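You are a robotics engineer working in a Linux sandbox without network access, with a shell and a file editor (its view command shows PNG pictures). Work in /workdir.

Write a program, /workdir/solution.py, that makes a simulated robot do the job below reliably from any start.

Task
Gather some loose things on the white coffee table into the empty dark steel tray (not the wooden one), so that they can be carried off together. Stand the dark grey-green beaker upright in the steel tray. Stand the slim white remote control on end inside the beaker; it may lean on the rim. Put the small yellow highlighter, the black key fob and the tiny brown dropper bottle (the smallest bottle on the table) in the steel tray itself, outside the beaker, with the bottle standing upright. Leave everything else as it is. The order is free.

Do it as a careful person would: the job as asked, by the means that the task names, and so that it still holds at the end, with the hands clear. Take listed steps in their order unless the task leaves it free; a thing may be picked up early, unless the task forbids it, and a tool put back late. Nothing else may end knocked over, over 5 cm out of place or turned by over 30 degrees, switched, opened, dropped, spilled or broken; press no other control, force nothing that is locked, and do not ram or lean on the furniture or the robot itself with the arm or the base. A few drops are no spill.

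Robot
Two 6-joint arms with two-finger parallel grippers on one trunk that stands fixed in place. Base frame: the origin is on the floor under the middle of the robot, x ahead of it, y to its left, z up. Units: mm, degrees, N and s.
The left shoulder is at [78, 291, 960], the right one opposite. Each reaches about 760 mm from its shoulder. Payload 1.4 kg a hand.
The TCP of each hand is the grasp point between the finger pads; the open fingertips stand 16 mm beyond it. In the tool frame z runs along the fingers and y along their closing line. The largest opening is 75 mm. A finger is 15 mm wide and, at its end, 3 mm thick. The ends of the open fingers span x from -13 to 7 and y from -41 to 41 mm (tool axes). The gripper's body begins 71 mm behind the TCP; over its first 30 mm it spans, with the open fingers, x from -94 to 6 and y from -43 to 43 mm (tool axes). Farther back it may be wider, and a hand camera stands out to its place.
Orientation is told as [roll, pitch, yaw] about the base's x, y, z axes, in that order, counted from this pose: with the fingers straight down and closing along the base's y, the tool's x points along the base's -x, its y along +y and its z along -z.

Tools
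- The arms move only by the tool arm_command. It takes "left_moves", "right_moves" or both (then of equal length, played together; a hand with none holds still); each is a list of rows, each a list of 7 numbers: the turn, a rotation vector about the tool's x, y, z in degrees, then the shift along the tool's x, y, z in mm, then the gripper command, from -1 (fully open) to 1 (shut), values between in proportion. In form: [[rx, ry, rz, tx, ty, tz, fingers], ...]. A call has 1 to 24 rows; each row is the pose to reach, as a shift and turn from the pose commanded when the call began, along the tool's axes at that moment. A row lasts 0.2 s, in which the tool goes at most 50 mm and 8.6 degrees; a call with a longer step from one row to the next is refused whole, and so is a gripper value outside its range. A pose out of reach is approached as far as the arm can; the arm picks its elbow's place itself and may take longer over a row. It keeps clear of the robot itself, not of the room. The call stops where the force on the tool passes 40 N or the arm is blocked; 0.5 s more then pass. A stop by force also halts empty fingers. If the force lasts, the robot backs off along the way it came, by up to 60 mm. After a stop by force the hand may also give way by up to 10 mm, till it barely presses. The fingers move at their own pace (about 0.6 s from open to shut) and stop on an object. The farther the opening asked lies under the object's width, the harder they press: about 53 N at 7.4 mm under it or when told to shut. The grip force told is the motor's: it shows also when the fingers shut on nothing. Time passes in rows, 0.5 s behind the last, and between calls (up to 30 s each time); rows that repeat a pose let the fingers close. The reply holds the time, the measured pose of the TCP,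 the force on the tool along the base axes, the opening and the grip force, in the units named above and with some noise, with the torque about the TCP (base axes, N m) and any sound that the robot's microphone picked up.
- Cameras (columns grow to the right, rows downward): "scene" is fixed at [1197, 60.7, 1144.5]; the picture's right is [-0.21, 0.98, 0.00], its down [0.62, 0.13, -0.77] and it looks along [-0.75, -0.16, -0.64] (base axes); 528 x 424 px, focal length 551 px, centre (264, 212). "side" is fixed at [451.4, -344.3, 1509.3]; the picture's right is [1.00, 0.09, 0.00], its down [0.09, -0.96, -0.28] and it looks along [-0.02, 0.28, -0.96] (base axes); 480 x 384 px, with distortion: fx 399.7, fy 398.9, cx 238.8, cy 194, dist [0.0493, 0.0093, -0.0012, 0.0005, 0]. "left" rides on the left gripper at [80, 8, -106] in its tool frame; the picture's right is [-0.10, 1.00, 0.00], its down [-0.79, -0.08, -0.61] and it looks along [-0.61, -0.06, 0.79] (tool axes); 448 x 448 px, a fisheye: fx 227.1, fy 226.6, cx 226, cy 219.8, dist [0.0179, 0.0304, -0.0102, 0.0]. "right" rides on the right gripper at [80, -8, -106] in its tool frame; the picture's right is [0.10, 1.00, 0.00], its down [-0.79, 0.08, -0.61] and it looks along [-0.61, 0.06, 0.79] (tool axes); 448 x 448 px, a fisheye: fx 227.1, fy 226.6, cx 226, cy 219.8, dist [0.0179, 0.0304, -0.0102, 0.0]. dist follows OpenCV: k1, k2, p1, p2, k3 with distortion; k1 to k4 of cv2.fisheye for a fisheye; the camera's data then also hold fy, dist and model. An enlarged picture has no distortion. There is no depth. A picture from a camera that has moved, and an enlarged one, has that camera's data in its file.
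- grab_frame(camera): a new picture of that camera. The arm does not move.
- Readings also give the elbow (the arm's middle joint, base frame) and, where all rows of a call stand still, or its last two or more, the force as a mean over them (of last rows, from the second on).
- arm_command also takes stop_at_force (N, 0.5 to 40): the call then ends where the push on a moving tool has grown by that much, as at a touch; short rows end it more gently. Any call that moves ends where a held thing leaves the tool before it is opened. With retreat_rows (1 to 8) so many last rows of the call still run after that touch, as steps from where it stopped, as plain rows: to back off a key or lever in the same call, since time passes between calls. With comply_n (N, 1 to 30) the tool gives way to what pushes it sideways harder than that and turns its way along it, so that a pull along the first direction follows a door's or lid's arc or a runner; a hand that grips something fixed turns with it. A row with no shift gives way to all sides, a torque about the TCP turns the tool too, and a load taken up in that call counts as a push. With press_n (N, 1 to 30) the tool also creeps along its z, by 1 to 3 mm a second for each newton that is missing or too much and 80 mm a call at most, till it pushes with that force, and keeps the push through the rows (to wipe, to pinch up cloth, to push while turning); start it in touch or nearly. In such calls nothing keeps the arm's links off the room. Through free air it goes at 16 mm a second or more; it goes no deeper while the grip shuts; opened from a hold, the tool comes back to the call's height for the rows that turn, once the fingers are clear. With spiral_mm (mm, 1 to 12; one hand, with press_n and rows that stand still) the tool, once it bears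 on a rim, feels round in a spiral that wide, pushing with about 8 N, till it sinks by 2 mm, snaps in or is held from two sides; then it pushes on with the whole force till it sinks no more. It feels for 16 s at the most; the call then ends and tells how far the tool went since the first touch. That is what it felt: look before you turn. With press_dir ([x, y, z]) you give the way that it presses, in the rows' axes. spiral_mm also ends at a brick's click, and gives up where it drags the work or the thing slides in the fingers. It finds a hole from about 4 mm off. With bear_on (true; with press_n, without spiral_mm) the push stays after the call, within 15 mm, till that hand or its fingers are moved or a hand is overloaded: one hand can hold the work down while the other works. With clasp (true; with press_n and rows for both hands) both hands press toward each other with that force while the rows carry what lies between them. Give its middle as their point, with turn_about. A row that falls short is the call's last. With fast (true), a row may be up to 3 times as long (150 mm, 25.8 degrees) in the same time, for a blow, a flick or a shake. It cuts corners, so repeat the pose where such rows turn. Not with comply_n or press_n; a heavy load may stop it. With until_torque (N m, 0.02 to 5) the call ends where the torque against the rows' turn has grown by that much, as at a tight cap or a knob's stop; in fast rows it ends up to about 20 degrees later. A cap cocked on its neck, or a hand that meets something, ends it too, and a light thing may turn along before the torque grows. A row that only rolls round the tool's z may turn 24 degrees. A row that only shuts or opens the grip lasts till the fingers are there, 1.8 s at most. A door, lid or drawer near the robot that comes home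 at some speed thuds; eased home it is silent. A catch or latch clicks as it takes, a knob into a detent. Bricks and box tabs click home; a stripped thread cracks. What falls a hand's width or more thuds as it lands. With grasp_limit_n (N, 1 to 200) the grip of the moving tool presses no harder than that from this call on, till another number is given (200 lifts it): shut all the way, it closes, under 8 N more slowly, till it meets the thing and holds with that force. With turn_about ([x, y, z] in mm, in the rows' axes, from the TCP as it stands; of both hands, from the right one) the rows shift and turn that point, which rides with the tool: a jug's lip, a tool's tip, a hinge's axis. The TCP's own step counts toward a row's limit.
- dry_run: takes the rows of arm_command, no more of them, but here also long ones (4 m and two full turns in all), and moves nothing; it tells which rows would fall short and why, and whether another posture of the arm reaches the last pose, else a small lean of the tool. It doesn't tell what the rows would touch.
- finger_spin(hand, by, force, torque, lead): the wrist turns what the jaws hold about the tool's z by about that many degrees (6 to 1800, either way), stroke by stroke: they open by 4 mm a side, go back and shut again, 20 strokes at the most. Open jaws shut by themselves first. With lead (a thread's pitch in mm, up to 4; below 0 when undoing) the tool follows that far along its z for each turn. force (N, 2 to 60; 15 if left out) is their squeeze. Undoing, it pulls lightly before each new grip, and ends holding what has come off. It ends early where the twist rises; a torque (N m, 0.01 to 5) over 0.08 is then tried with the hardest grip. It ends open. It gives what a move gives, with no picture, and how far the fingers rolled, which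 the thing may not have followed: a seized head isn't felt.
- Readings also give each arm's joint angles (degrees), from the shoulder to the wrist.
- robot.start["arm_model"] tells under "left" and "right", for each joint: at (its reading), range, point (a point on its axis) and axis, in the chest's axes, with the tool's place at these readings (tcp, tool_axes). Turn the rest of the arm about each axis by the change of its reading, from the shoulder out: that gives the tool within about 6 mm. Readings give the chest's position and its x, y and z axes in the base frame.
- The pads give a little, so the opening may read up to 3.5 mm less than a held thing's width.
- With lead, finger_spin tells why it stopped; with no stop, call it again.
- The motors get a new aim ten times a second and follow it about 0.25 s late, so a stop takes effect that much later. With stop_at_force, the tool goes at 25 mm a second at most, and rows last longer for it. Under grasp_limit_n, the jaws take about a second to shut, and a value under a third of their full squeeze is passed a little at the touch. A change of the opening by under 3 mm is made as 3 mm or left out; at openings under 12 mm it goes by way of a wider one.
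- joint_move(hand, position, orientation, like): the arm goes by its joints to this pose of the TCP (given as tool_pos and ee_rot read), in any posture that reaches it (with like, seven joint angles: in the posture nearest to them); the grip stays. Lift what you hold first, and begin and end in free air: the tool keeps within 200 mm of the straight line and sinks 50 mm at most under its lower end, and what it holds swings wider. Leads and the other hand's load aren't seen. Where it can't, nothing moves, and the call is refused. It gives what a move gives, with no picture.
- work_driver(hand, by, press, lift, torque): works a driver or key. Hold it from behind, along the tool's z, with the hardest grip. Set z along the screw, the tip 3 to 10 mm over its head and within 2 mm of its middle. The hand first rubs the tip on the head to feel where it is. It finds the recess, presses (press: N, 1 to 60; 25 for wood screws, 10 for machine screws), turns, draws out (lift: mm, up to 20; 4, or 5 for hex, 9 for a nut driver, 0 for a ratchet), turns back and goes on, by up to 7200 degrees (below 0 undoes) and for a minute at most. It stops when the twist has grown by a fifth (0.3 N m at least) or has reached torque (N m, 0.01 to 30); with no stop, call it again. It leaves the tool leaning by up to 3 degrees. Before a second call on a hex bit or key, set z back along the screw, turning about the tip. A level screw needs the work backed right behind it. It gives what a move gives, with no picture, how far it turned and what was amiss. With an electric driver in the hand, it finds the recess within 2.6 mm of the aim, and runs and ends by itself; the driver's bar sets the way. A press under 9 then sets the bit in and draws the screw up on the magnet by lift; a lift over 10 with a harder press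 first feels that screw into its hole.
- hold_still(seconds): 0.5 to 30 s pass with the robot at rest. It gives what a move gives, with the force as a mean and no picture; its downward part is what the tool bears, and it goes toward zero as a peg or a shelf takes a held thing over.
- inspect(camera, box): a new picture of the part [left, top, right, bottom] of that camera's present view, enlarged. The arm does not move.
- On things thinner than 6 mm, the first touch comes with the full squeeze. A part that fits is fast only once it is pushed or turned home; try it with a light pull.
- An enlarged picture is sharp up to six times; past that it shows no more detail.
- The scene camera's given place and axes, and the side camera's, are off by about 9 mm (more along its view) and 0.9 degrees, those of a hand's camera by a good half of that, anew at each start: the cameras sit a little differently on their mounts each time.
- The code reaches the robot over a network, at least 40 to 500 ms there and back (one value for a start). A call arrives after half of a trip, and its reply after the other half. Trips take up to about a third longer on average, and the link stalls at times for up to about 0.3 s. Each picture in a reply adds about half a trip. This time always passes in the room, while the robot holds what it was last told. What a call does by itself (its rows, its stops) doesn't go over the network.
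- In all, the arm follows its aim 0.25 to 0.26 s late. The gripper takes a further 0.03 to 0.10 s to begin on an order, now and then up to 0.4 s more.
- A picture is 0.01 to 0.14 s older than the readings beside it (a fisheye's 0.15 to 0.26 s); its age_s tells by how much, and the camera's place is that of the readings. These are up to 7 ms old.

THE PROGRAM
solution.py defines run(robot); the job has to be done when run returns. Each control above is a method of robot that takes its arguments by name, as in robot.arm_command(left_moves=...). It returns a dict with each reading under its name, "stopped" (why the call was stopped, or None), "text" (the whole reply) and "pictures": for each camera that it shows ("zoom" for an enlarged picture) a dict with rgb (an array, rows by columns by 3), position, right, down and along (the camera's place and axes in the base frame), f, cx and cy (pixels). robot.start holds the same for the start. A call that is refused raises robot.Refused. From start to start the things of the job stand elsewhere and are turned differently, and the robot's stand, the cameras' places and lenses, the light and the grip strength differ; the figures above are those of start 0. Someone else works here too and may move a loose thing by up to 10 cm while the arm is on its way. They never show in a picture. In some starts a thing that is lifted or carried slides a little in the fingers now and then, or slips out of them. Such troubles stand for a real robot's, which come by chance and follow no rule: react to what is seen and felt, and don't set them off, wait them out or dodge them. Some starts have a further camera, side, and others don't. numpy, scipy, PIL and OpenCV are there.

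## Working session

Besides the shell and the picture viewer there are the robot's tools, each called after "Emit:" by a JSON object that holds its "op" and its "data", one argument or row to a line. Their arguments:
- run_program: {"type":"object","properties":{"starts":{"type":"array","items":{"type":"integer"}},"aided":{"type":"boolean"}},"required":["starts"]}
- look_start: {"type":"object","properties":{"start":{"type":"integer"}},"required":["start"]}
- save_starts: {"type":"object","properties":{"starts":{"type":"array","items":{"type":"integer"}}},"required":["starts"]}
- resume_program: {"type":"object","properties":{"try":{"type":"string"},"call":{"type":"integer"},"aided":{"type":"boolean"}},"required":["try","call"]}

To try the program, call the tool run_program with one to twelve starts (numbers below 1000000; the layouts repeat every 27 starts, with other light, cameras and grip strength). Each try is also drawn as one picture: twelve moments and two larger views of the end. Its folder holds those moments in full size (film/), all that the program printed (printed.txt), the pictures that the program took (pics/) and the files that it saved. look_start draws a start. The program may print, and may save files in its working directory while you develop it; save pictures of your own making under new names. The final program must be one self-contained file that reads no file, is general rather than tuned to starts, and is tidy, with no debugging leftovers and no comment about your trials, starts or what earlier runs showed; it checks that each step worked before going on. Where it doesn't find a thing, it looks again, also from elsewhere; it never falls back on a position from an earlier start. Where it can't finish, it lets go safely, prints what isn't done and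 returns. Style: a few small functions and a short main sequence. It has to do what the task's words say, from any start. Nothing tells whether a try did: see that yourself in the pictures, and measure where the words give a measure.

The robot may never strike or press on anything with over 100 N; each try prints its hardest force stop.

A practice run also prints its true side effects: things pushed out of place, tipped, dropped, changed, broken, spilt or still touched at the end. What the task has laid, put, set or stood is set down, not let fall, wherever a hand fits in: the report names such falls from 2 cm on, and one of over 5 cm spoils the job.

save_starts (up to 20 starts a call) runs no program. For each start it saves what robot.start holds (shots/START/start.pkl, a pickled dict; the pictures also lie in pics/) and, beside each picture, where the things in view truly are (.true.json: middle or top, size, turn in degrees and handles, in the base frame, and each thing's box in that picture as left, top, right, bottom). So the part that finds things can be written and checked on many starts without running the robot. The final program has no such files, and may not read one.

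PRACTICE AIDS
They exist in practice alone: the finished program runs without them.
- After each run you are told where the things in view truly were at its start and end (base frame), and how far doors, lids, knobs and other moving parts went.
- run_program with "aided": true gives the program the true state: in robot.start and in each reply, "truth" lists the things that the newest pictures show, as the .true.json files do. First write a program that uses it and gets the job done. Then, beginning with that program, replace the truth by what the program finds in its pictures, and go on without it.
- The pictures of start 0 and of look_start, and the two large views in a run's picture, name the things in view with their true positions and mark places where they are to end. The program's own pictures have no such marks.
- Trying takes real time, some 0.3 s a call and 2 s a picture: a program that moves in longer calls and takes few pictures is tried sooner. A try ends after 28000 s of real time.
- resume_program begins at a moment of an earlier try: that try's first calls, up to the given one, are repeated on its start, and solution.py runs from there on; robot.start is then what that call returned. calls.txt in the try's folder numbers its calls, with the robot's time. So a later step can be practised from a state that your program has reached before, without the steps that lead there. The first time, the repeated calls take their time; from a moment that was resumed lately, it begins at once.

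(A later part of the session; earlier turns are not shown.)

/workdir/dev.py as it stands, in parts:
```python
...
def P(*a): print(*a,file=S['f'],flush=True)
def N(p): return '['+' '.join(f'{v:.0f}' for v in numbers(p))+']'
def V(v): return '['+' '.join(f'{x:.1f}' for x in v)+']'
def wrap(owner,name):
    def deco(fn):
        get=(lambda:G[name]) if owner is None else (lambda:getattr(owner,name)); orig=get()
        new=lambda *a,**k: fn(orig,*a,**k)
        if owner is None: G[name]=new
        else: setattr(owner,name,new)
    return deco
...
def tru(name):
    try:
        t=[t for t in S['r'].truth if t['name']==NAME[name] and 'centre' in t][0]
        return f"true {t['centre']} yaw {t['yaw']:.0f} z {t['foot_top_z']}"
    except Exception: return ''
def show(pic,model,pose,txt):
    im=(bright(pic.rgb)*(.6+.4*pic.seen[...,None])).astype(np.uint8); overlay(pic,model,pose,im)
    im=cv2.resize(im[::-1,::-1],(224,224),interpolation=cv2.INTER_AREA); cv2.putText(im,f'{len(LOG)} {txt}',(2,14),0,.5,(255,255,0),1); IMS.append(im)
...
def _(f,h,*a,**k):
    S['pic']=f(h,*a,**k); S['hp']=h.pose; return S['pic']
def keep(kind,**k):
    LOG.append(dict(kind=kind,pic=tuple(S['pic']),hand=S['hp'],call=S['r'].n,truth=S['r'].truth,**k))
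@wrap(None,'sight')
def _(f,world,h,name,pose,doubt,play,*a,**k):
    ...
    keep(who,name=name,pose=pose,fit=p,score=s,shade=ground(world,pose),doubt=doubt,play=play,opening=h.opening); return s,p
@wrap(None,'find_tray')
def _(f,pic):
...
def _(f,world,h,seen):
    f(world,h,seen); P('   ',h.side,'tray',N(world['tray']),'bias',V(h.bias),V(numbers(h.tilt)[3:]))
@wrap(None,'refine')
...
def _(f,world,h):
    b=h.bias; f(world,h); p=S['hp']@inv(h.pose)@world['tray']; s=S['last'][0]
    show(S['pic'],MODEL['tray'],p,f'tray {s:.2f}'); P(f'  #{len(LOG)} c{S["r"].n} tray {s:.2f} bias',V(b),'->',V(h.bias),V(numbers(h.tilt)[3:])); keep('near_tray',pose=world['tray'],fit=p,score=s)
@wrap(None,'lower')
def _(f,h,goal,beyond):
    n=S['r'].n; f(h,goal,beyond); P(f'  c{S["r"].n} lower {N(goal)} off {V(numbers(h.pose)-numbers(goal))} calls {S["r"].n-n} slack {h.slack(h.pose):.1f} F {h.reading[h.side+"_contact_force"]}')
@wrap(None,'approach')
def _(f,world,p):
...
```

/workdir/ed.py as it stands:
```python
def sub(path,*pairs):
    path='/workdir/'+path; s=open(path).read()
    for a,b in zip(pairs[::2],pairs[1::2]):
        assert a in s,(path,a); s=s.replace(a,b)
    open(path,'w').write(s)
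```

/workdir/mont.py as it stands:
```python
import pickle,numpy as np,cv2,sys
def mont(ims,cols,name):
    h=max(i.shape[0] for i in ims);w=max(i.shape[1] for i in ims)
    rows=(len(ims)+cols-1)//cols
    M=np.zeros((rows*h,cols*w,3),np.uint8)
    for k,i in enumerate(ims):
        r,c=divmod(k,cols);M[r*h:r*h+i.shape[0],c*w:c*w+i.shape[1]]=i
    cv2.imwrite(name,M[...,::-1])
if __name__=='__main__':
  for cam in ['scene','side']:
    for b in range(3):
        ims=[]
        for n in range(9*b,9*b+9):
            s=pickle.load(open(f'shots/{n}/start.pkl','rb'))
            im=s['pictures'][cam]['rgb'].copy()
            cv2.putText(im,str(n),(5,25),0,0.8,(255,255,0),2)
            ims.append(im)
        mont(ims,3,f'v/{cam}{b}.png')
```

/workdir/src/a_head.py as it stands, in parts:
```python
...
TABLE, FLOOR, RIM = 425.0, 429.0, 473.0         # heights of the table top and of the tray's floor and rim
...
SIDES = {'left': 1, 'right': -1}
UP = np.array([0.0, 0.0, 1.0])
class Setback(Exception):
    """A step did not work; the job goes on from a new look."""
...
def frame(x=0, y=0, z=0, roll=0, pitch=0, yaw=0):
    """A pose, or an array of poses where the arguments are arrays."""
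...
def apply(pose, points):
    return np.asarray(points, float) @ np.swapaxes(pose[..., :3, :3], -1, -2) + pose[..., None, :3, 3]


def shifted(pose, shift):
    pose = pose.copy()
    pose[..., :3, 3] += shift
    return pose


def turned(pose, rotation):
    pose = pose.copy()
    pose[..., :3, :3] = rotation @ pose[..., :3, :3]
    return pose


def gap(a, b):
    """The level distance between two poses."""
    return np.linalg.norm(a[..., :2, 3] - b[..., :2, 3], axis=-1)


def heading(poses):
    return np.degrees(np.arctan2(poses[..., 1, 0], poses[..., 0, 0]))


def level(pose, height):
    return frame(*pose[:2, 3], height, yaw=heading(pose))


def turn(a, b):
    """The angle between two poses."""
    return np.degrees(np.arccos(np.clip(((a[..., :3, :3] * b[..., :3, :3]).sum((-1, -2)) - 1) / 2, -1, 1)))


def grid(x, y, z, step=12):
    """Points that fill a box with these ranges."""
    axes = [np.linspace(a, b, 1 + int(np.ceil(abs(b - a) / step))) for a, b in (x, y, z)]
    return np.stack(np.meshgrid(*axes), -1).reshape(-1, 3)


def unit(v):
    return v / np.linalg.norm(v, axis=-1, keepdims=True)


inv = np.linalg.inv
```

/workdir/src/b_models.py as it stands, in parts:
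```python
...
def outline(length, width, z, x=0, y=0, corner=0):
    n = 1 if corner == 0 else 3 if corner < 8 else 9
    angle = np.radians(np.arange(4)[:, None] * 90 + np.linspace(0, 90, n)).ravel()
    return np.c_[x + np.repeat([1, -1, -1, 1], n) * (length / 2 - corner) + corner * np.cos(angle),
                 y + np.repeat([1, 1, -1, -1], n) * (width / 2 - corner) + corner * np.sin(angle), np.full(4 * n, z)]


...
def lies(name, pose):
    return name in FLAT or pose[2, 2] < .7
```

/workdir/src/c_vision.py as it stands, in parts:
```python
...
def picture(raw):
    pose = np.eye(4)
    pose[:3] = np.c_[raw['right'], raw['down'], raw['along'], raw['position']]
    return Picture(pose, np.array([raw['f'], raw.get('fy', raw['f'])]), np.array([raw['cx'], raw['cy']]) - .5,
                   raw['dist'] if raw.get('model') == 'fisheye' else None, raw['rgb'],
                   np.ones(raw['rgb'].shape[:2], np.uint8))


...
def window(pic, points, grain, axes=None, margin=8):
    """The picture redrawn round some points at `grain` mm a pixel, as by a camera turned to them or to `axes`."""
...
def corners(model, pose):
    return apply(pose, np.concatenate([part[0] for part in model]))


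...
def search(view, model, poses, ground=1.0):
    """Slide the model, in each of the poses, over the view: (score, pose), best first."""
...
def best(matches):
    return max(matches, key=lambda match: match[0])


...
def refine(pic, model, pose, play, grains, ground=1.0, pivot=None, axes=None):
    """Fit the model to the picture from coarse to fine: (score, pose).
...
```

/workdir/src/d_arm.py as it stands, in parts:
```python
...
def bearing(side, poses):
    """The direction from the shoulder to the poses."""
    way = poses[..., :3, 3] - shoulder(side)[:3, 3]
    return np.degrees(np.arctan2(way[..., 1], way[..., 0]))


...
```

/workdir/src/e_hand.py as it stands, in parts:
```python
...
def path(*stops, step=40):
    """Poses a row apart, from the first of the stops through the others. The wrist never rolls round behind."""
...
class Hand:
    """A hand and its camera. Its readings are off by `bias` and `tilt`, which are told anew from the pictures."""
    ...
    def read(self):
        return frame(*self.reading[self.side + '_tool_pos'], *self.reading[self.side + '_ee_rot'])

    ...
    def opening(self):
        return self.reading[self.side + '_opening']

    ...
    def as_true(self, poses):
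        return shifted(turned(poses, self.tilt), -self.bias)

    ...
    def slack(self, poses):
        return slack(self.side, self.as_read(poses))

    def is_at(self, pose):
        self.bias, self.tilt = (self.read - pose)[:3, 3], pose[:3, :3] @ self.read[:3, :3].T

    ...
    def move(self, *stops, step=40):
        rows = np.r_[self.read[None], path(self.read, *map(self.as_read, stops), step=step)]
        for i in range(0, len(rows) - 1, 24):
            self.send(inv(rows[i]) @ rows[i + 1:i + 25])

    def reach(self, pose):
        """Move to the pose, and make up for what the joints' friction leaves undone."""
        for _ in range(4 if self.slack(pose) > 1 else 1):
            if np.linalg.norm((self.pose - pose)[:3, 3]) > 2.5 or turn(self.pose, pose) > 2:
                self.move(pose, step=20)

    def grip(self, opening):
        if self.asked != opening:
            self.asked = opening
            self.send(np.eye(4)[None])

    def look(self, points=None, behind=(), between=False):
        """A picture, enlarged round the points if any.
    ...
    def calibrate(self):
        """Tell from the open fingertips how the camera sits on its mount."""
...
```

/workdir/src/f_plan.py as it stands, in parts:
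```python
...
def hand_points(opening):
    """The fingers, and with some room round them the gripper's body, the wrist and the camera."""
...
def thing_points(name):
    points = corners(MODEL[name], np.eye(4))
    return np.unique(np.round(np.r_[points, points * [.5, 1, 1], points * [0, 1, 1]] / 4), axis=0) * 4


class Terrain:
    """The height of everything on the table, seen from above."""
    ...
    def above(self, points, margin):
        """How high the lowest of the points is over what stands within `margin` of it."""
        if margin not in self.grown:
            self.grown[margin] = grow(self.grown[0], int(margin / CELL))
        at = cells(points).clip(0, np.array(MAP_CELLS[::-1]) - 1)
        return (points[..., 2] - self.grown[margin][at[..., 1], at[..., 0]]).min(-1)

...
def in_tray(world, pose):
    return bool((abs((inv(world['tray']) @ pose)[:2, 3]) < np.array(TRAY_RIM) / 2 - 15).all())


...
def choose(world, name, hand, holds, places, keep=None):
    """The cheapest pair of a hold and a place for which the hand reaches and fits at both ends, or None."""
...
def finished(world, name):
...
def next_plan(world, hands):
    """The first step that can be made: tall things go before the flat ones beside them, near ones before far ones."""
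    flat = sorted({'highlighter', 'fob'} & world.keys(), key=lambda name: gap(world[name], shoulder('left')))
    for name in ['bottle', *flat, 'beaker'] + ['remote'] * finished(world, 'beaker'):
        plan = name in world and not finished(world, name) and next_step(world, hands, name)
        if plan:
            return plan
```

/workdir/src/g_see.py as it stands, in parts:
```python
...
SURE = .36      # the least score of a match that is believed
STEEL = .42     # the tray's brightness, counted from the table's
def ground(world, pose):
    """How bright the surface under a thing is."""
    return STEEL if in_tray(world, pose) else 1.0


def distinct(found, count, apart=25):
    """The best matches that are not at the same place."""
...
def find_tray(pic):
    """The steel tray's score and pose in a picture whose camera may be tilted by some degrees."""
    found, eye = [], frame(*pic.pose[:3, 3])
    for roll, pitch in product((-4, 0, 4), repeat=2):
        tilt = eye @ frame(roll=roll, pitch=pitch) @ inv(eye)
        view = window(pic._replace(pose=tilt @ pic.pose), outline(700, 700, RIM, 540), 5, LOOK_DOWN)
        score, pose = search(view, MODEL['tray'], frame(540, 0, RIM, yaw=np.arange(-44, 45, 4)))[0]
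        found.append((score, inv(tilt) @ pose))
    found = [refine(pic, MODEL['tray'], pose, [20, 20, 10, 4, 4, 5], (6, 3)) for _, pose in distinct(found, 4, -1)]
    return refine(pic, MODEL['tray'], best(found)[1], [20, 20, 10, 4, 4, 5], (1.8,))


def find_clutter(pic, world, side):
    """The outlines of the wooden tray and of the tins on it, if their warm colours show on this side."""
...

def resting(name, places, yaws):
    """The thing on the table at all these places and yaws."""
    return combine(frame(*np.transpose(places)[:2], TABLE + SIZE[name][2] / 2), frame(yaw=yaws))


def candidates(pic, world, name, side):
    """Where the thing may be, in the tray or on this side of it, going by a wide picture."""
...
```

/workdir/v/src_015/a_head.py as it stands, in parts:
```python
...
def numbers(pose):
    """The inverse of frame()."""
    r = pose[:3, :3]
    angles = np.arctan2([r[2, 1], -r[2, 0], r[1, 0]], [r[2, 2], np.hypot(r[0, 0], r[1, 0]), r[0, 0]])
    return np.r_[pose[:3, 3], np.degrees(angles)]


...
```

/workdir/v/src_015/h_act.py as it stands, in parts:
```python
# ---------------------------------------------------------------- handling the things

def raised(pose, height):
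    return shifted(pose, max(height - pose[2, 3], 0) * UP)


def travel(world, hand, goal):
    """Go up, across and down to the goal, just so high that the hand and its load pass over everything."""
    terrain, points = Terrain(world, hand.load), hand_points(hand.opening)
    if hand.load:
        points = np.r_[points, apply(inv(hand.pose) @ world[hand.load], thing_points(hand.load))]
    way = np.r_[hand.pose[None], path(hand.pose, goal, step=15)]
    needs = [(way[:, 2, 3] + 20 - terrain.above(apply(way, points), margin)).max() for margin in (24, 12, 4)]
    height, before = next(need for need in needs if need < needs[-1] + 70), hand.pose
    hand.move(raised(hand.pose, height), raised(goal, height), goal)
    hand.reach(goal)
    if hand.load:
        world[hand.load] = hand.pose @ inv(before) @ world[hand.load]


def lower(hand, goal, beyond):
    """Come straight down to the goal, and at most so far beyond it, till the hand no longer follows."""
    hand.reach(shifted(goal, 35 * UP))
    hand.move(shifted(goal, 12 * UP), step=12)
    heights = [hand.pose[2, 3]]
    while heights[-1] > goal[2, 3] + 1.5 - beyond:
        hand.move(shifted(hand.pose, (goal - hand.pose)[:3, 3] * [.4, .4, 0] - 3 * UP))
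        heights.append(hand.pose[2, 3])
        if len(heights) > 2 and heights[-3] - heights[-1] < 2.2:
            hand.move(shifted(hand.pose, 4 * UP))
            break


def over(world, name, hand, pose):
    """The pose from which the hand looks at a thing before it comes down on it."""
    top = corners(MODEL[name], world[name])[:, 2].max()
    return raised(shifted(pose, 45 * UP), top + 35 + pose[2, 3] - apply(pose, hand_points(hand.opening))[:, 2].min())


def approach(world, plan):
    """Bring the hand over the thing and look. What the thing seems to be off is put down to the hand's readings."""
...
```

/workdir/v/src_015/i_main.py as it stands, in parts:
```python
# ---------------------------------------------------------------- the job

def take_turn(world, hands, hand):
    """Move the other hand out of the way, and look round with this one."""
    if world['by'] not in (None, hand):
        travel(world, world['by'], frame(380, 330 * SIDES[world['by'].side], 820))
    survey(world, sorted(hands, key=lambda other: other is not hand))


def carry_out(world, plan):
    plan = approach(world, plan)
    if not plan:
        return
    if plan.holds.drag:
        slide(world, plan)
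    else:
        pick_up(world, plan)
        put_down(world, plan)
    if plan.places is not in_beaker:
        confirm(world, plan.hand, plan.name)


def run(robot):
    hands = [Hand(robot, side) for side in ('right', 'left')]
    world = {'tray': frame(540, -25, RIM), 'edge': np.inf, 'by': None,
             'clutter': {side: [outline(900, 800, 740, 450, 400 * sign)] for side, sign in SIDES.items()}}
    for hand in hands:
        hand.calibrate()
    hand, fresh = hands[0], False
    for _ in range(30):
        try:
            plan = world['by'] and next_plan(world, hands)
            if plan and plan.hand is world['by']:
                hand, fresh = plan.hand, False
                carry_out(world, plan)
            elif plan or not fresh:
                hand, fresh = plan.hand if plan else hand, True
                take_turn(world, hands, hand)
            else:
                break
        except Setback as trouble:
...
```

```bash
cd /workdir && python3 - <<'EOF'
from ed import sub
s=open('src/g_see.py').read()
open('src/g_see.py','w').write(s[:s.index('def resting(')].replace('''    found = [refine(pic, MODEL['tray'], pose, [20, 20, 10, 4, 4, 5], (6, 3)) for _, pose in distinct(found, 4, -1)]
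    return refine(pic, MODEL['tray'], best(found)[1], [20, 20, 10, 4, 4, 5], (1.8,))''',
'''    play = [20, 20, 10, 4, 4, 5]
    found = [refine(pic, MODEL['tray'], pose, play, (6, 3), axes=LOOK_DOWN) for _, pose in distinct(found, 4, -1)]
    return refine(pic, MODEL['tray'], best(found)[1], play, (1.8,), axes=LOOK_DOWN)''')+'''def candidates(pic, world, name, side, toppled=False):
    """Where the thing may be, in the tray or on this side of it, going by a wide picture."""
    height = TABLE + SIZE[name][0 if toppled else 2] / 2
    area = grid((300, 740), world['tray'][1, 3] + side * np.array([-110, 400]), (height, height), 130)
    view = window(pic, area, 1.6 if name in SMALL else 2.5, LOOK_DOWN, margin=40)
    flat = toppled or name in FLAT
    poses = frame(*area.mean(0), 0, 90 * toppled, np.arange(0, 360, 12)) if flat else frame(*area.T)
    found = [(score, pose) for shade in (1.0, STEEL) for score, pose in search(view, MODEL[name], poses, shade)
             if ground(world, pose) == shade]
    poses = [spun(pose, yaw) for _, pose in distinct(found, 5) for yaw in (0, 180)[:1 + flat]]
    return distinct([refine(pic, MODEL[name], pose, [8, 8, 0, 0, 0, 10 * flat], (2, 1.2), ground(world, pose),
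                            level(pose, height)) for pose in poses], 3)


def surroundings(name, pose, doubt):
    return (corners(MODEL[name], pose)[:, None] + doubt * np.r_[np.eye(3), -np.eye(3)]).reshape(-1, 3)


def match(pic, name, pose, doubt, play, shades, pivot=None):
    """Seek the thing within about `doubt` of the pose, before any of these backgrounds: (score, pose)."""
    view, fits = window(pic, surroundings(name, pose, doubt), 1.2), []
    depths = np.outer([-.7, 0, .7], doubt * unit(pose[:3, 3] - pic.pose[:3, 3]))
    tries = [shifted(spun(pose, yaw), depth) for depth in depths for yaw in {-play[5], 0, play[5]}]
    for shade in shades:
        found = [m for m in search(view, MODEL[name], tries, shade) if distance(m[1], pose) < 1.8 * doubt]
        for start in [pose] + [seen for _, seen in distinct(found, 2, 6)]:
            about = level(start, start[2, 3]) if pivot is None else pivot
            score, seen = refine(pic, MODEL[name], start, play, (2, 1.2), shade, about)
            fits.append((score - .04 * (distance(seen, pose) / doubt) ** 2, seen, shade, about))
    _, seen, shade, about = best(fits)
    return refine(pic, MODEL[name], seen, play, (.6,), shade, about)


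def sight(world, hand, name, pose, doubt, behind=()):
    """Look closely for a thing that rests near this pose: (score, pose). The glossy beaker mirrors any background."""
    pic = hand.look(surroundings(name, pose, doubt), behind)
    shades = {1.0, STEEL} if name == 'beaker' else {ground(world, pose)}
    return match(pic, name, pose, doubt, [10, 10, 10, 2, 2, 10 * lies(name, pose)], shades)


def settled(seen, like):
    """The pose `like`, moved and turned on its surface to where the thing was seen."""
    return shifted(spun(like, heading(seen @ inv(like))), (seen - like)[:3, 3] * [1, 1, 0])


def take_bearings(world, hand, seen):
    """Tell the hand's tilt and height from the tray as seen, and put all that is known where this hand reads it."""
    stance = frame(z=RIM) @ inv(seen) @ hand.pose
    origin = level(hand.read, 0) @ inv(level(stance, 0))
    change = origin @ frame(z=RIM) @ inv(world['tray'])
    world.update({name: change @ world[name] for name in MODEL.keys() & world.keys()}, by=hand)
    hand.is_at(origin @ stance)


def locate(world, hand, name, pic):
    """The thing's pose: where it was last, or else wherever the wide picture shows something like it."""
    def guesses():
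        if name in world:
            yield world[name]
        for toppled in (False, True)[:1 + (name == 'bottle')]:
            yield from (pose for score, pose in candidates(pic, world, name, SIDES[hand.side], toppled) if score > .4)

    for guess in guesses():
        score, seen = sight(world, hand, name, guess, 20)
        if score > SURE:
            way = (seen - pic.pose)[:3, 3]
            return settled(shifted(seen, way * (guess - seen)[2, 3] / way[2]), guess)


def view_tray(world, hand, back=110, aside=130):
    """Take bearings from high beside the tray's near end. Returns the picture, or None if it shows no tray."""
    for attempt in range(2):
        x, y = world['tray'][:2, 3] + [-back, SIDES[hand.side] * aside]
        spots = frame(x - np.arange(0, 150, 15), y, 790, pitch=-5)
        spot = spots[np.argmax(hand.slack(spots) > 3)]
        if attempt and gap(spot, hand.pose) < 40:
            break
        travel(world, hand, spot)
        pic, before = hand.look(behind=carried(world, hand)), hand.pose
        score, tray = find_tray(pic)
        if score < .28:
            return None
        take_bearings(world, hand, tray)
    return pic._replace(pose=hand.pose @ inv(before) @ pic.pose)


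def look_round(world, hand, names, spot):
    """Seek the things from one spot, and return the names of those that it did not show."""
    side, pic, missing = SIDES[hand.side], view_tray(world, hand, *spot), []
    if pic is None:
        return names
    for name in names:
        elsewhere = name in world and side * (world[name] - world['tray'])[1, 3] < -150
        pose = world[name] if elsewhere else locate(world, hand, name, pic)
        if pose is None:
            missing.append(name)
        else:
            world[name] = pose
            world['edge'] = min(world['edge'], corners(MODEL[name], pose)[:, 0].min())
    world['clutter'][hand.side] = find_clutter(pic, world, side)
    return missing


def survey(world, hands):
    """Find the things anew, first with the first hand; what one spot doesn't show is sought from the others."""
    missing = [name for name in SIZE if name != 'remote' or not finished(world, name)]
    for spot, (hand, other) in product([(110, 130), (140, 40), (70, 260)], [hands, hands[::-1]]):
        if SIDES[other.side] * (other.pose - world['tray'])[1, 3] < 240:
            travel(world, other, frame(380, world['tray'][1, 3] + 330 * SIDES[other.side], 820))
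        missing = look_round(world, hand, missing, spot)
        if not missing:
            break
    for name in missing:
        world.pop(name, None)
''')
sub('src/a_head.py','''def gap(a, b):''','''def spun(pose, yaw):
    """The pose turned on the spot about the vertical."""
    return turned(pose, frame(yaw=yaw)[:3, :3])


def distance(a, b):
    return np.linalg.norm((a - b)[..., :3, 3], axis=-1)


def gap(a, b):''')
sub('src/e_hand.py',"np.linalg.norm((self.pose - pose)[:3, 3]) > 2.5","distance(self.pose, pose) > 2.5")
open('src/h_act.py','w').write('''# ---------------------------------------------------------------- handling the things

def raised(pose, height):
    return shifted(pose, max(height - pose[2, 3], 0) * UP)


def carried(world, hand):
    return [(MODEL[hand.load], world[hand.load])] if hand.load else []


def carry_along(world, hand, before):
    """Keep the load's pose in step with the hand's."""
    if hand.load:
        world[hand.load] = hand.pose @ inv(before) @ world[hand.load]


def travel(world, hand, goal):
    """Go up, across and down to the goal, just so high that the hand and its load pass over everything."""
    terrain, points = Terrain(world, hand.load), hand_points(hand.opening)
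    if hand.load:
        points = np.r_[points, apply(inv(hand.pose) @ world[hand.load], thing_points(hand.load))]
    way = np.r_[hand.pose[None], path(hand.pose, goal, step=15)]
    room = 35 if gap(hand.pose, goal) > 80 else 18
    needs = [(way[:, 2, 3] + room - terrain.above(apply(way, points), margin)).max() for margin in (24, 12, 4)]
    height, before = next(need for need in needs if need < needs[-1] + 70), hand.pose
    hand.move(raised(hand.pose, height), raised(goal, height), goal)
    hand.reach(goal)
    carry_along(world, hand, before)


def lower(hand, goal, beyond, early=12):
    """Come straight down to the goal, and at most so far beyond it. Tells whether something held the hand up."""
    hand.reach(shifted(goal, (early + 23) * UP))
    hand.move(shifted(goal, early * UP), step=12)
    heights, push = [hand.pose[2, 3]], hand.push
    while heights[-1] > goal[2, 3] + 1.5 - beyond:
        hand.move(shifted(hand.pose, (goal - hand.pose)[:3, 3] * [.4, .4, 0] - 3 * UP))
        heights.append(hand.pose[2, 3])
        if hand.push > push + 15 or len(heights) > 3 and heights[-4] - heights[-1] < 3.5:
            hand.move(shifted(hand.pose, 6 * UP))
            return True
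    return False


def over(world, name, hand, pose):
    """The pose from which the hand looks at a thing before it comes down on it."""
    top = corners(MODEL[name], world[name])[:, 2].max()
    return raised(shifted(pose, 45 * UP), top + 35 + pose[2, 3] - apply(pose, hand_points(hand.opening))[:, 2].min())


def approach(world, plan):
    """Bring the hand over the thing and look. What the thing seems to be off is put down to the hand's readings."""
    name, hand = plan.name, plan.hand
    for attempt in range(4):
        hand.grip(opening(name, plan.holds))
        hover = over(world, name, hand, world[name] @ plan.grasp)
        if attempt and gap(hover, hand.pose) < 20 and turn(hover, hand.pose) < 12:
            break
        travel(world, hand, hover)
        score, seen = sight(world, hand, name, world[name], 35)
        if score < SURE:
            del world[name]
            raise Setback(f'the {name} is not where it was')
        error = (seen - world[name])[:3, 3].clip([-22, -22, -40], [22, 22, 40])
        hand.bias, world[name] = hand.bias + error, settled(shifted(seen, -error), world[name])
        plan = choose(world, name, hand, plan.holds, plan.places)
        if not plan:
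            return None
    travel(world, hand, over(world, name, hand, world[name] @ plan.grasp))
    return plan


def check_load(world, hand):
    """See that the thing is in the hand, and how it sits there."""
    name = hand.load
    pic = hand.look(surroundings(name, world[name], 12), between=name != 'beaker')
    score, seen = match(pic, name, world[name], 12, [8, 4, 8, 3, 4, 3], {1.0, STEEL}, hand.pose)
    if score < .25 or abs(hand.opening - (5 if name == 'beaker' else SIZE[name][1])) > 4:
        raise Setback(f'the {name} is not in the hand')
    world[name] = seen


def pick_up(world, plan):
    name, hand = plan.name, plan.hand
    goal = world[name] @ plan.grasp
    lower(hand, goal, 15 * lies(name, world[name]))
    hand.grip(0)
    hand.load, hand.taken_at, before = name, hand.read, hand.pose
    hand.move(shifted(hand.pose, 40 * UP), step=12)
    world[name] = shifted(world[name], (before - goal)[2, 3] * UP)
    carry_along(world, hand, before)
    check_load(world, hand)


def sight_tray(world, hand):
    """Tell from the tray where the hand truly is."""
    pic, before = hand.look(behind=carried(world, hand)), hand.pose
    score, seen = refine(pic, MODEL['tray'], world['tray'], [15, 15, 10, 3, 3, 2], (10, 6, 3, 1.8),
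                         pivot=level(before, before[2, 3]), axes=LOOK_DOWN)
    if score > .22:
        hand.is_at(world['tray'] @ inv(seen) @ before)
        carry_along(world, hand, before)
    return score > .22


def replan(world, plan):
    """The plan for the thing as it now sits in the hand."""
    new = choose(world, plan.name, plan.hand, as_held, plan.places, keep=plan.goal)
    if not new:
        raise Setback(f'there is no place for the {plan.name} as it is held')
    return new


def release(world, plan):
    name, hand = plan.name, plan.hand
    lower(hand, plan.goal @ plan.grasp, 20)
    hand.grip(OPENING[name])
    hand.load, world[name] = None, plan.goal
    hand.move(over(world, name, hand, hand.pose), step=12)


def put_down(world, plan):
    """Carry the thing over its place, make sure where that is, and set it down."""
    hand, sure = plan.hand, False
    for _ in range(5):
        plan = replan(world, plan)
        hover = shifted(plan.goal @ plan.grasp, 60 * UP)
        sure = sure and gap(hover, hand.pose) < 25
        travel(world, hand, hover)
        if sure:
            return release(world, plan)
        check_load(world, hand)
        sure = sight_tray(world, hand) or not in_tray(world, plan.goal)
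    raise Setback('the tray is not where it was')


def insert(world, plan):
    """Stand the remote in the beaker, which the camera sees past it only from behind and aside."""
    hand = plan.hand
    for back in (100, 30, 30, 30):
        plan = replan(world, plan)
        goal = plan.goal @ plan.grasp
        travel(world, hand, shifted(goal, frame(yaw=heading(goal))[:3, :3] @ [-back, 70 * SIDES[hand.side], 130]))
        check_load(world, hand)
        score, seen = sight(world, hand, 'beaker', world['beaker'], 15 + back / 3, carried(world, hand))
        if score < .25:
            raise Setback('the beaker is not where it was')
        error = (seen - world['beaker'])[:3, 3]
        hand.bias, world['remote'] = hand.bias + error, shifted(world['remote'], -error)
        if back < 100:
            plan = replan(world, plan)
            travel(world, hand, shifted(plan.goal @ plan.grasp, 138 * UP))
            before = hand.pose
            if not lower(hand, shifted(plan.goal @ plan.grasp, 80 * UP), 0, early=35):
                return release(world, plan)
            hand.move(before)
    raise Setback('the remote does not go into the beaker')


def slide(world, plan):
    """Bend the soft wrist so that a fingertip bears on the thing, and draw it along."""
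    name, hand = plan.name, plan.hand
    lower(hand, world[name] @ plan.grasp, 15)
    wrist = frame(*apply(hand.pose, [[44, 0, 240]])[0], yaw=bearing(hand.side, hand.pose))
    start, way = hand.pose, (plan.goal - world[name])[:3, 3]
    bent = wrist @ frame(pitch=15) @ inv(wrist) @ start
    hand.move(bent, shifted(bent, way), shifted(start, way), shifted(start, way + 50 * UP), step=8)
    world[name] = plan.goal


def confirm(world, hand, name):
    """See that the thing has come to rest where it was meant to."""
    score, seen = sight(world, hand, name, world[name], 25)
    if score < SURE:
        del world[name]
        raise Setback(f'the {name} did not come to rest as it should')
    world[name] = settled(seen, world[name])


def confirm_remote(world, hand):
    travel(world, hand, shifted(hand.pose, frame(yaw=heading(hand.pose))[:3, :3] @ [-100, 0, 40]))
    sight(world, hand, 'beaker', world['beaker'], 45)


def let_go(world, hand):
    """Put back whatever the hand still holds, and lift the hand clear."""
    name, taken_at, hand.taken_at = hand.load, hand.taken_at, None
    if name and taken_at is not None and hand.opening > 2:
        travel(world, hand, shifted(hand.as_true(taken_at), 50 * UP))
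        lower(hand, hand.as_true(taken_at), 20)
    if name:
        hand.load = None
        world.pop(name)
        hand.grip(OPENING[name])
    hand.move(shifted(hand.pose, 60 * UP))
''')
open('src/i_main.py','w').write('''# ---------------------------------------------------------------- the job

def carry_out(world, plan):
    plan = approach(world, plan)
    if not plan:
        return
    if plan.holds is presses:
        slide(world, plan)
        confirm(world, plan.hand, plan.name)
    elif plan.places is in_beaker:
        pick_up(world, plan)
        insert(world, plan)
        confirm_remote(world, plan.hand)
    else:
        pick_up(world, plan)
        put_down(world, plan)
        confirm(world, plan.hand, plan.name)


def run(robot):
    hands = [Hand(robot, side) for side in ('right', 'left')]
    world = {'tray': frame(540, -25, RIM), 'edge': np.inf, 'by': None,
             'clutter': {side: [outline(900, 800, 740, 450, 400 * sign)] for side, sign in SIDES.items()}}
    for hand in hands:
        hand.calibrate()
    hand, fresh, upset = hands[0], False, False
    for _ in range(30):
        try:
            if upset:
                let_go(world, hand)
                world['by'], fresh, upset = None, False, False
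            plan = world['by'] and next_plan(world, hands)
            if plan and plan.hand is world['by']:
                hand, fresh = plan.hand, False
                carry_out(world, plan)
            elif plan or not fresh:
                hand, fresh = plan.hand if plan else hand, True
                survey(world, hands if hand is hands[0] else hands[::-1])
            else:
                break
        except Setback as trouble:
            print(trouble)
            upset = True
    undone = [name for name in SIZE if not finished(world, name)]
    print('Not in place: ' + ', '.join(undone) if undone else 'Everything is in the tray.')
''')
# dev wrapper
s=open('dev.py').read(); i=s.index("@wrap(None,'sight')"); j=s.index("@wrap(None,'find_tray')")
s=s[:i]+'''@wrap(None,'match')
def _(f,pic,name,pose,doubt,play,shades,pivot=None):
    s,p=f(pic,name,pose,doubt,play,shades,pivot); who=sys._getframe(2).f_code.co_name
    if who=='sight': who=sys._getframe(3).f_code.co_name
    show(pic,MODEL[name],p,f'{who[:5]} {name[:3]} {s:.2f}'); h=S['h']
    if pivot is None: txt=f'{N(p)} d{V(np.r_[(p-pose)[:3,3],numbers(p@inv(pose))[3:]])}'
    else: txt=f'{N(p)} in{N(inv(pivot)@pose)}>{N(inv(pivot)@p)} op {h.opening:.1f}'
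    P(f'  #{len(LOG)} c{S["r"].n} {who} {name[:4]} {s:.2f} {txt}',tru(name))
    keep(who,name=name,pose=pose,fit=p,score=s,shades=shades,doubt=doubt,play=play,opening=h.opening); return s,p
'''+s[j:]
i=s.index("@wrap(None,'lower')"); j=s.index("@wrap(None,'approach')")
s=s[:i]+'''@wrap(Hand,'send')
def _(f,h,steps):
    b=h.pose; f(h,steps); S.setdefault('tr',[]).append(f'{(h.pose-b)[2,3]:.0f}/{h.push:.0f}')
@wrap(None,'lower')
def _(f,h,goal,beyond,early=12):
    S['tr']=[]; t=f(h,goal,beyond,early); P(f'  c{S["r"].n} lower {N(goal)} off {V((numbers(h.pose)-numbers(goal))[:3])} {"touch" if t else "free"} slack {h.slack(h.pose):.0f}',*S['tr'][-8:])
    if early>12 and S['r'].truth:
        S['r'].grab_frame(camera=h.side); P('     entry',tru('remote'),tru('beaker'))
    return t
'''+s[j:]
s=s.replace("S['pic']=f(h,*a,**k); S['hp']=h.pose;","S['pic']=f(h,*a,**k); S['hp']=h.pose; S['h']=h;")
s=s.replace("b=h.bias; f(world,h); p=","b=h.bias; ok=f(world,h); p=").replace("keep('near_tray',pose=world['tray'],fit=p,score=s)","keep('near_tray',pose=world['tray'],fit=p,score=s); return ok")
s=s.replace("V(numbers(h.tilt)[3:])","V(Rotation.from_matrix(h.tilt).as_rotvec(degrees=True))")
s=s.replace('''return f"true {t['centre']} yaw {t['yaw']:.0f} z {t['foot_top_z']}"''','''return f"true {t['centre']} y{t['yaw']:.0f} h{t['foot_top_z'][1]-t['foot_top_z'][0]:.0f}"''')
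s=s.replace("max=600","max=900")
open('dev.py','w').write(s)
EOF
sed -i 's/from dev import run/from dev import run/' use.sh; ./use.sh; python3 -c "import dev"; cat t6.py | head -40; python3 -m pyflakes --version
```

```text
from dv import *
from tr import truth
mount=pickle.load(open('v/mount.pkl','rb'))
L=[x for x in pics('runs/006_start*/log.pkl') if x[1].startswith('look')]
ims=[]
for run,tag,pic,r in L[int(sys.argv[1])::2]:
    h=tag[5:]; H=hand_of(r,h); t0=time.time(); TT=truth(int(run.split('start')[1]))
    pic=pic._replace(pose=shifted(pic.pose,-H[:3,:3]@mount[run,h]))
    cv2.circle(pic.seen, tuple(pic.centre.astype(int)), 340, 0, 200)
    pic.seen[grow(draw(pic,finger_model(75)+GRIPPER,H)[1],3)>0]=0
    s,T=find_tray(pic)
    class X: 
        pose=read=H
        def is_at(s,p): s.pose=p
    x=X(); w={'tray':frame(540,0,RIM)}; take_bearings(w,x,T); pic=pic._replace(pose=x.pose@inv(H)@pic.pose)
    tt=true_pose(list(TT.values()),'tray'); F=tt@inv(w['tray'])
    print(run[9:],h,round(s,2),numbers(w['tray'])-numbers(tt),'hand',numbers(x.pose)-numbers(H),round(time.time()-t0,1))
    for k in SIZE:
        t0=time.time(); c=candidates(pic,w,k,SIDES[h]); tp=true_pose(list(TT.values()),k)
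        print('    ',k,[(round(s,2),int(gap(F@p,tp))) for s,p in c],round(time.time()-t0,1))
        if c and c[0][0]>.45: w[k]=c[0][1]
    cl=find_clutter(pic,w,SIDES[h]); im=(bright(pic.rgb)*(.5+.5*pic.seen[...,None])).astype(np.uint8)
    if cl:
        e=cl[0]-[0,0,45]; e=np.concatenate([np.linspace(a,b,20) for a,b in zip(e,np.roll(e,1,0))]); cv2.polylines(im,[project(pic,e).astype(np.int32)],True,(0,255,0))
        e=apply(F,e); tin=TT['tall red tea tin']['centre']; print('    edge',[round(e[abs(e[:,0]-tin[0]-d)<15][:,1].min(initial=999)-tin[1]) for d in(0,100,200)],round(e[:,0].min()-tin[0]))
    ims.append(im[::-1,::-1])
mont(ims,3,f'v/a{sys.argv[1]}.png')
python3.13: No module named pyflakes
```

```bash
cd /workdir && cat > t19.py <<'EOF'
from dv import *
for f in sys.argv[1:]:
  for i,e in list(enumerate(pickle.load(open(f+'/log.pkl','rb'))))[:45]:
    if e['kind']=='tray':
        t0=time.time(); s,p=find_tray(Picture(*e['pic'])); print(f[5:],i,f"{e['score']:.2f}>{s:.2f}",numbers(e['fit']),numbers(p),f'{time.time()-t0:.1f}')
EOF
python3 t19.py runs/015_start2 runs/014* & python3 t19.py runs/015_start6 > v/o.txt; wait; cat v/o.txt
```

```text
015_start2 0 0.50>0.50 [553.3   9.3 472.4   0.9   2.9  -4. ] [546.1  10.6 471.8  -0.2   1.7  -3.7] 5.1
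015_start2 3 0.47>0.47 [535.6   9.2 463.2  -1.3  -0.2  -2.3] [536.3   6.9 463.1   1.1  -0.6  -2.4] 4.9
015_start2 13 0.47>0.47 [517.5  22.4 474.8  -0.3   1.8  -1.6] [518.2  20.3 472.4   1.1   0.9  -1.9] 5.3
015_start2 19 0.46>0.46 [535.9  10.6 476.   -0.1  -0.2  -2.1] [536.1   8.6 474.1   1.5  -0.8  -2.1] 4.2
015_start2 33 0.46>0.45 [539.7   8.8 471.6   0.3   0.3  -2. ] [539.8   7.5 468.7   1.1  -0.6  -2.1] 4.8
015_start2 44 0.44>0.46 [558.6   7.2 478.2  -0.9   0.5  -4.9] [560.4  10.  472.7  -1.7  -1.2  -4.9] 3.3
014_start18 0 0.56>0.46 [554.6  27.  488.9   2.6  -1.2  -3.6] [560.1  34.3 483.1   0.8  -1.4  -4.2] 3.6
014_start18 4 0.59>0.45 [514.4  36.8 457.2  -0.6   7.   -7.2] [514.1  35.  451.4   0.1   5.4  -6.9] 3.1
014_start18 15 0.58>0.48 [551.4  28.  475.2  -2.5   0.5  -5.4] [552.2  30.8 470.   -2.9  -1.   -5.2] 3.1
014_start18 21 0.57>0.43 [570.   32.2 457.3  -0.1   1.1  -7.9] [570.6  29.2 451.6   1.3  -0.9  -7.5] 3.2
014_start18 24 0.59>0.48 [554.1  41.5 470.8   0.6  -0.9  -5. ] [555.1  44.4 466.3  -0.2  -2.   -4.9] 4.0
014_start18 28 0.57>0.44 [545.1  30.2 497.4  -0.1  -0.   -7.1] [544.   27.9 493.7   1.3  -1.6  -6.9] 4.4
014_start18 33 0.58>0.48 [548.5  38.5 474.1  -0.6   0.2  -5. ] [549.7  41.2 469.5  -1.1  -0.8  -4.9] 3.4
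014_start18 37 0.58>0.44 [544.1  26.  496.2  -0.3   0.2  -7.2] [544.3  23.2 491.3   1.1  -1.5  -6.9] 4.3
014_start18 42 0.57>0.47 [549.6  42.  474.1   0.2   0.3  -4.9] [550.3  45.3 468.5  -0.4  -1.2  -5. ] 4.0
015_start6 0 0.47>0.43 [469.6  69.4 482.6   4.    0.2   7.8] [470.7  75.9 477.5   2.2  -0.4   8.1] 5.7
015_start6 2 0.52>0.45 [441.9  83.1 461.8   3.3  -2.2   2.8] [442.9  81.6 457.6   3.   -1.9   2.9] 4.3
015_start6 6 0.40>0.44 [476.5  71.  482.5  -3.   -1.6   5.4] [478.9  72.8 476.9  -4.4  -1.7   6.1] 4.6
015_start6 8 0.55>0.43 [422.2  63.8 476.2   0.7  -0.6   2.7] [425.4  62.7 471.5  -0.1   0.5   1.9] 3.2
015_start6 15 0.50>0.49 [454.4  79.  467.   -1.5  -4.5   5.4] [457.8  81.9 464.9  -1.7  -2.9   5.4] 4.0
015_start6 16 0.55>0.43 [416.   58.7 473.1   0.3  -0.3   2.2] [420.4  58.  468.   -0.9   1.3   1.6] 3.4
015_start6 23 0.52>0.51 [424.6  83.1 477.5  -1.1   0.4   5.3] [426.2  85.9 474.9  -1.6   0.9   5.1] 4.4
015_start6 24 0.56>0.44 [410.   58.  477.    1.7  -0.8   2.8] [417.6  57.2 468.3  -0.9   0.8   2. ] 3.9
015_start6 31 0.53>0.51 [426.   89.4 472.1   0.1   0.1   5.7] [426.2  92.  470.   -0.1   0.4   5.2] 4.5
015_start6 32 0.55>0.43 [404.7  47.  471.3  -0.7  -0.2   2.3] [411.8  46.2 463.9  -2.6   1.6   1.4] 4.4
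015_start6 39 0.52>0.51 [430.3  90.  470.5   1.2   0.5   5.7] [426.2  91.  472.8  -0.5   0.8   5.4] 3.2
015_start6 40 0.55>0.44 [411.   51.6 467.5  -1.6   1.5   1.6] [417.2  50.4 462.8  -2.9   3.7   0.6] 3.0
```

Emit:
{"op": "run_program", "data": {
  "starts": [6,10,12,18],
  "aided": true
}}

```text
start 6: the program ran to its end; ended at 556 s after 418 calls; force stops 0; side effects: none; picture: runs/018_start6/film.png
truly, at the start (base frame, mm): dark green beaker middle [616.0, -190.0, 479.0], turned 162.0 degrees; steel tray top [471.0, 73.0, 427.0], turned 94.0 degrees; remote control middle [340.0, -255.0, 433.0], turned -64.0 degrees; tea cup top [616.0, -190.0, 430.0], turned 162.0 degrees; small highlighter middle [492.0, 282.0, 431.0], turned -13.0 degrees; key fob middle [642.0, 325.0, 432.0], turned -2.0 degrees; dropper bottle middle [330.0, 340.0, 459.0], turned -90.0 degrees; lid middle [330.0, 340.0, 488.0], turned -90.0 degrees; steel tray middle [471.0, 73.0, 449.0], turned 94.0 degrees; tall red tea tin lid middle [417.0, 535.0, 667.0], turned -92.0 degrees; tall red tea tin middle [417.0, 535.0, 569.0], turned -92.0 degrees; round red tea caddy lid middle [586.0, 524.0, 634.0], turned -90.0 degrees
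truly, at the end (base frame, mm): dark green beaker middle [517.0, 41.0, 483.0], turned 148.0 degrees; steel tray top [471.0, 73.0, 427.0], turned 94.0 degrees; remote control middle [520.0, 43.0, 501.0], turned 8.0 degrees; tea cup top [517.0, 41.0, 434.0], turned 148.0 degrees; small highlighter middle [340.0, 67.0, 435.0], turned -94.0 degrees; key fob middle [414.0, 76.0, 436.0], turned -93.0 degrees; dropper bottle middle [468.0, 140.0, 463.0], turned -87.0 degrees; tall red tea tin lid middle [417.0, 535.0, 667.0], turned -92.0 degrees; round red tea caddy lid middle [586.0, 524.0, 634.0], turned -90.0 degrees; orange tea tin lid middle [414.0, 629.0, 630.0], turned -92.0 degrees; tall red tea tin middle [417.0, 535.0, 569.0], turned -92.0 degrees; slim red tea caddy lid middle [539.0, 611.0, 614.0], turned -90.0 degrees; round red tea caddy middle [586.0, 524.0, 548.0], turned -90.0 degrees; orange tea tin middle [414.0, 629.0, 548.0], turned -92.0 degrees; slim red tea caddy middle [539.0, 611.0, 537.0], turned -90.0 degrees; lid middle [468.0, 140.0, 492.0], turned -87.0 degrees
the fob did not come to rest as it should
the fob did not come to rest as it should
Everything is in the tray.

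start 10: the program ran to its end; ended at 984 s after 678 calls; force stops 1, the hardest at 40 N; side effects: highlighter is still touched; picture: runs/018_start10/film.png
truly, at the start (base frame, mm): dark green beaker middle [543.0, -451.0, 479.0], turned 116.0 degrees; steel tray top [608.0, -119.0, 427.0], turned 92.0 degrees; remote control middle [429.0, -389.0, 433.0], turned 100.0 degrees; tea cup top [543.0, -451.0, 430.0], turned 116.0 degrees; small highlighter middle [463.0, 97.0, 431.0], turned -62.0 degrees; key fob middle [618.0, 161.0, 432.0], turned 169.0 degrees; dropper bottle middle [380.0, 140.0, 459.0], turned -90.0 degrees; lid middle [380.0, 140.0, 488.0], turned -90.0 degrees; tall red tea tin lid middle [467.0, 335.0, 667.0], turned -92.0 degrees; tall red tea tin middle [467.0, 335.0, 569.0], turned -92.0 degrees; round red tea caddy lid middle [636.0, 324.0, 634.0], turned -90.0 degrees; orange tea tin lid middle [464.0, 429.0, 630.0], turned -92.0 degrees; round red tea caddy middle [636.0, 324.0, 548.0], turned -90.0 degrees; orange tea tin middle [464.0, 429.0, 548.0], turned -92.0 degrees; slim red tea caddy lid middle [589.0, 411.0, 614.0], turned -90.0 degrees; steel tray middle [608.0, -119.0, 449.0], turned 92.0 degrees
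truly, at the end (base frame, mm): dark green beaker middle [543.0, -451.0, 479.0], turned 116.0 degrees; steel tray top [615.0, -126.0, 427.0], turned 91.0 degrees; remote control middle [429.0, -389.0, 433.0], turned 100.0 degrees; tea cup top [543.0, -451.0, 430.0], turned 116.0 degrees; small highlighter middle [558.0, 69.0, 458.0], turned -59.0 degrees; key fob middle [618.0, 161.0, 432.0], turned 169.0 degrees; dropper bottle middle [508.0, -191.0, 463.0], turned -166.0 degrees; steel tray middle [615.0, -126.0, 449.0], turned 91.0 degrees; round red tea caddy middle [636.0, 324.0, 548.0], turned -90.0 degrees; tall red tea tin middle [467.0, 335.0, 569.0], turned -92.0 degrees; lid middle [508.0, -191.0, 492.0], turned -166.0 degrees; round red tea caddy lid middle [636.0, 324.0, 634.0], turned -90.0 degrees; slim red tea caddy middle [589.0, 412.0, 537.0], turned -90.0 degrees; tall red tea tin lid middle [467.0, 335.0, 667.0], turned -92.0 degrees; orange tea tin middle [464.0, 429.0, 548.0], turned -92.0 degrees; slim red tea caddy lid middle [589.0, 412.0, 614.0], turned -90.0 degrees
there is no place for the highlighter as it is held
the highlighter is not where it was
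there is no place for the highlighter as it is held
there is no place for the highlighter as it is held
there is no place for the highlighter as it is held
there is no place for the highlighter as it is held
there is no place for the highlighter as it is held
there is no place for the highlighter as it is held
there is no place for the highlighter as it is held
the left arm was stopped: stopped in row 1 (left hand): the force on the tool passed its limit at 40 N (the readings are from after the stop); the commanded pose is now the measured one
there is no place for the highlighter as it is held
there is no place for the highlighter as it is held
there is no place for the highlighter as it is held
Not in place: remote, fob, highlighter, beaker

start 12: the program ran to its end; ended at 1383 s after 752 calls; force stops 0; side effects: none; picture: runs/018_start12/film.png
truly, at the start (base frame, mm): dark green beaker middle [552.0, -378.0, 479.0], turned -114.0 degrees; steel tray top [589.0, -57.0, 427.0], turned 84.0 degrees; remote control middle [476.0, -260.0, 433.0], turned -11.0 degrees; tea cup top [552.0, -378.0, 430.0], turned -114.0 degrees; small highlighter middle [519.0, 212.0, 431.0], turned -70.0 degrees; key fob middle [609.0, 154.0, 432.0], turned 170.0 degrees; dropper bottle middle [430.0, 190.0, 459.0], turned -90.0 degrees; lid middle [430.0, 190.0, 488.0], turned -90.0 degrees; tall red tea tin lid middle [517.0, 385.0, 667.0], turned -92.0 degrees; tall red tea tin middle [517.0, 385.0, 569.0], turned -92.0 degrees; orange tea tin lid middle [514.0, 479.0, 630.0], turned -92.0 degrees; round red tea caddy lid middle [686.0, 374.0, 634.0], turned -90.0 degrees; steel tray middle [589.0, -57.0, 449.0], turned 84.0 degrees; orange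 tea tin middle [514.0, 479.0, 548.0], turned -92.0 degrees; slim red tea caddy lid middle [639.0, 461.0, 614.0], turned -90.0 degrees; round red tea caddy middle [686.0, 374.0, 548.0], turned -90.0 degrees
truly, at the end (base frame, mm): dark green beaker middle [632.0, -105.0, 483.0], turned -135.0 degrees; steel tray top [589.0, -56.0, 427.0], turned 84.0 degrees; remote control middle [636.0, -103.0, 501.0], turned 13.0 degrees; tea cup top [632.0, -105.0, 434.0], turned -135.0 degrees; small highlighter middle [453.0, 42.0, 435.0], turned -100.0 degrees; key fob middle [486.0, -44.0, 436.0], turned 164.0 degrees; dropper bottle middle [510.0, 15.0, 463.0], turned -117.0 degrees; tall red tea tin lid middle [517.0, 385.0, 667.0], turned -92.0 degrees; tall red tea tin middle [517.0, 385.0, 569.0], turned -92.0 degrees; lid middle [510.0, 15.0, 492.0], turned -117.0 degrees; round red tea caddy lid middle [686.0, 374.0, 634.0], turned -90.0 degrees; slim red tea caddy lid middle [639.0, 461.0, 614.0], turned -90.0 degrees; orange tea tin middle [514.0, 479.0, 548.0], turned -92.0 degrees; steel tray middle [589.0, -56.0, 449.0], turned 84.0 degrees; round red tea caddy middle [686.0, 374.0, 548.0], turned -90.0 degrees; slim red tea caddy middle [639.0, 461.0, 537.0], turned -90.0 degrees
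the tray is not where it was
the highlighter is not where it was
the tray is not where it was
the tray is not where it was
Everything is in the tray.

start 18: the program ran to its end; ended at 588 s after 440 calls; force stops 0; side effects: none; picture: runs/018_start18/film.png
truly, at the start (base frame, mm): dark green beaker middle [588.0, -259.0, 479.0], turned 170.0 degrees; steel tray top [547.0, 28.0, 427.0], turned 85.0 degrees; remote control middle [444.0, -325.0, 433.0], turned 11.0 degrees; tea cup top [588.0, -259.0, 430.0], turned 170.0 degrees; small highlighter middle [450.0, 284.0, 431.0], turned -12.0 degrees; key fob middle [568.0, 255.0, 432.0], turned -155.0 degrees; dropper bottle middle [380.0, 240.0, 459.0], turned -90.0 degrees; lid middle [380.0, 240.0, 488.0], turned -90.0 degrees; tall red tea tin lid middle [467.0, 435.0, 667.0], turned -92.0 degrees; tall red tea tin middle [467.0, 435.0, 569.0], turned -92.0 degrees; steel tray middle [547.0, 28.0, 449.0], turned 85.0 degrees; round red tea caddy lid middle [636.0, 424.0, 634.0], turned -90.0 degrees; round red tea caddy middle [636.0, 424.0, 548.0], turned -90.0 degrees; orange tea tin lid middle [464.0, 529.0, 630.0], turned -92.0 degrees; slim red tea caddy lid middle [589.0, 511.0, 614.0], turned -90.0 degrees; orange tea tin middle [464.0, 529.0, 548.0], turned -92.0 degrees
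truly, at the end (base frame, mm): dark green beaker middle [596.0, -19.0, 483.0], turned 158.0 degrees; steel tray top [547.0, 28.0, 427.0], turned 85.0 degrees; remote control middle [599.0, -22.0, 501.0], turned -51.0 degrees; tea cup top [596.0, -19.0, 434.0], turned 158.0 degrees; small highlighter middle [440.0, 35.0, 435.0], turned -25.0 degrees; key fob middle [422.0, -28.0, 436.0], turned 175.0 degrees; dropper bottle middle [525.0, 103.0, 463.0], turned -102.0 degrees; tall red tea tin lid middle [467.0, 435.0, 667.0], turned -92.0 degrees; orange tea tin lid middle [464.0, 529.0, 630.0], turned -92.0 degrees; tall red tea tin middle [467.0, 435.0, 569.0], turned -92.0 degrees; round red tea caddy lid middle [636.0, 424.0, 634.0], turned -90.0 degrees; slim red tea caddy lid middle [589.0, 511.0, 614.0], turned -90.0 degrees; orange tea tin middle [464.0, 529.0, 548.0], turned -92.0 degrees; round red tea caddy middle [636.0, 424.0, 548.0], turned -90.0 degrees; slim red tea caddy middle [589.0, 511.0, 537.0], turned -90.0 degrees; lid middle [525.0, 103.0, 492.0], turned -102.0 degrees
the bottle is not where it was
Everything is in the tray.
```

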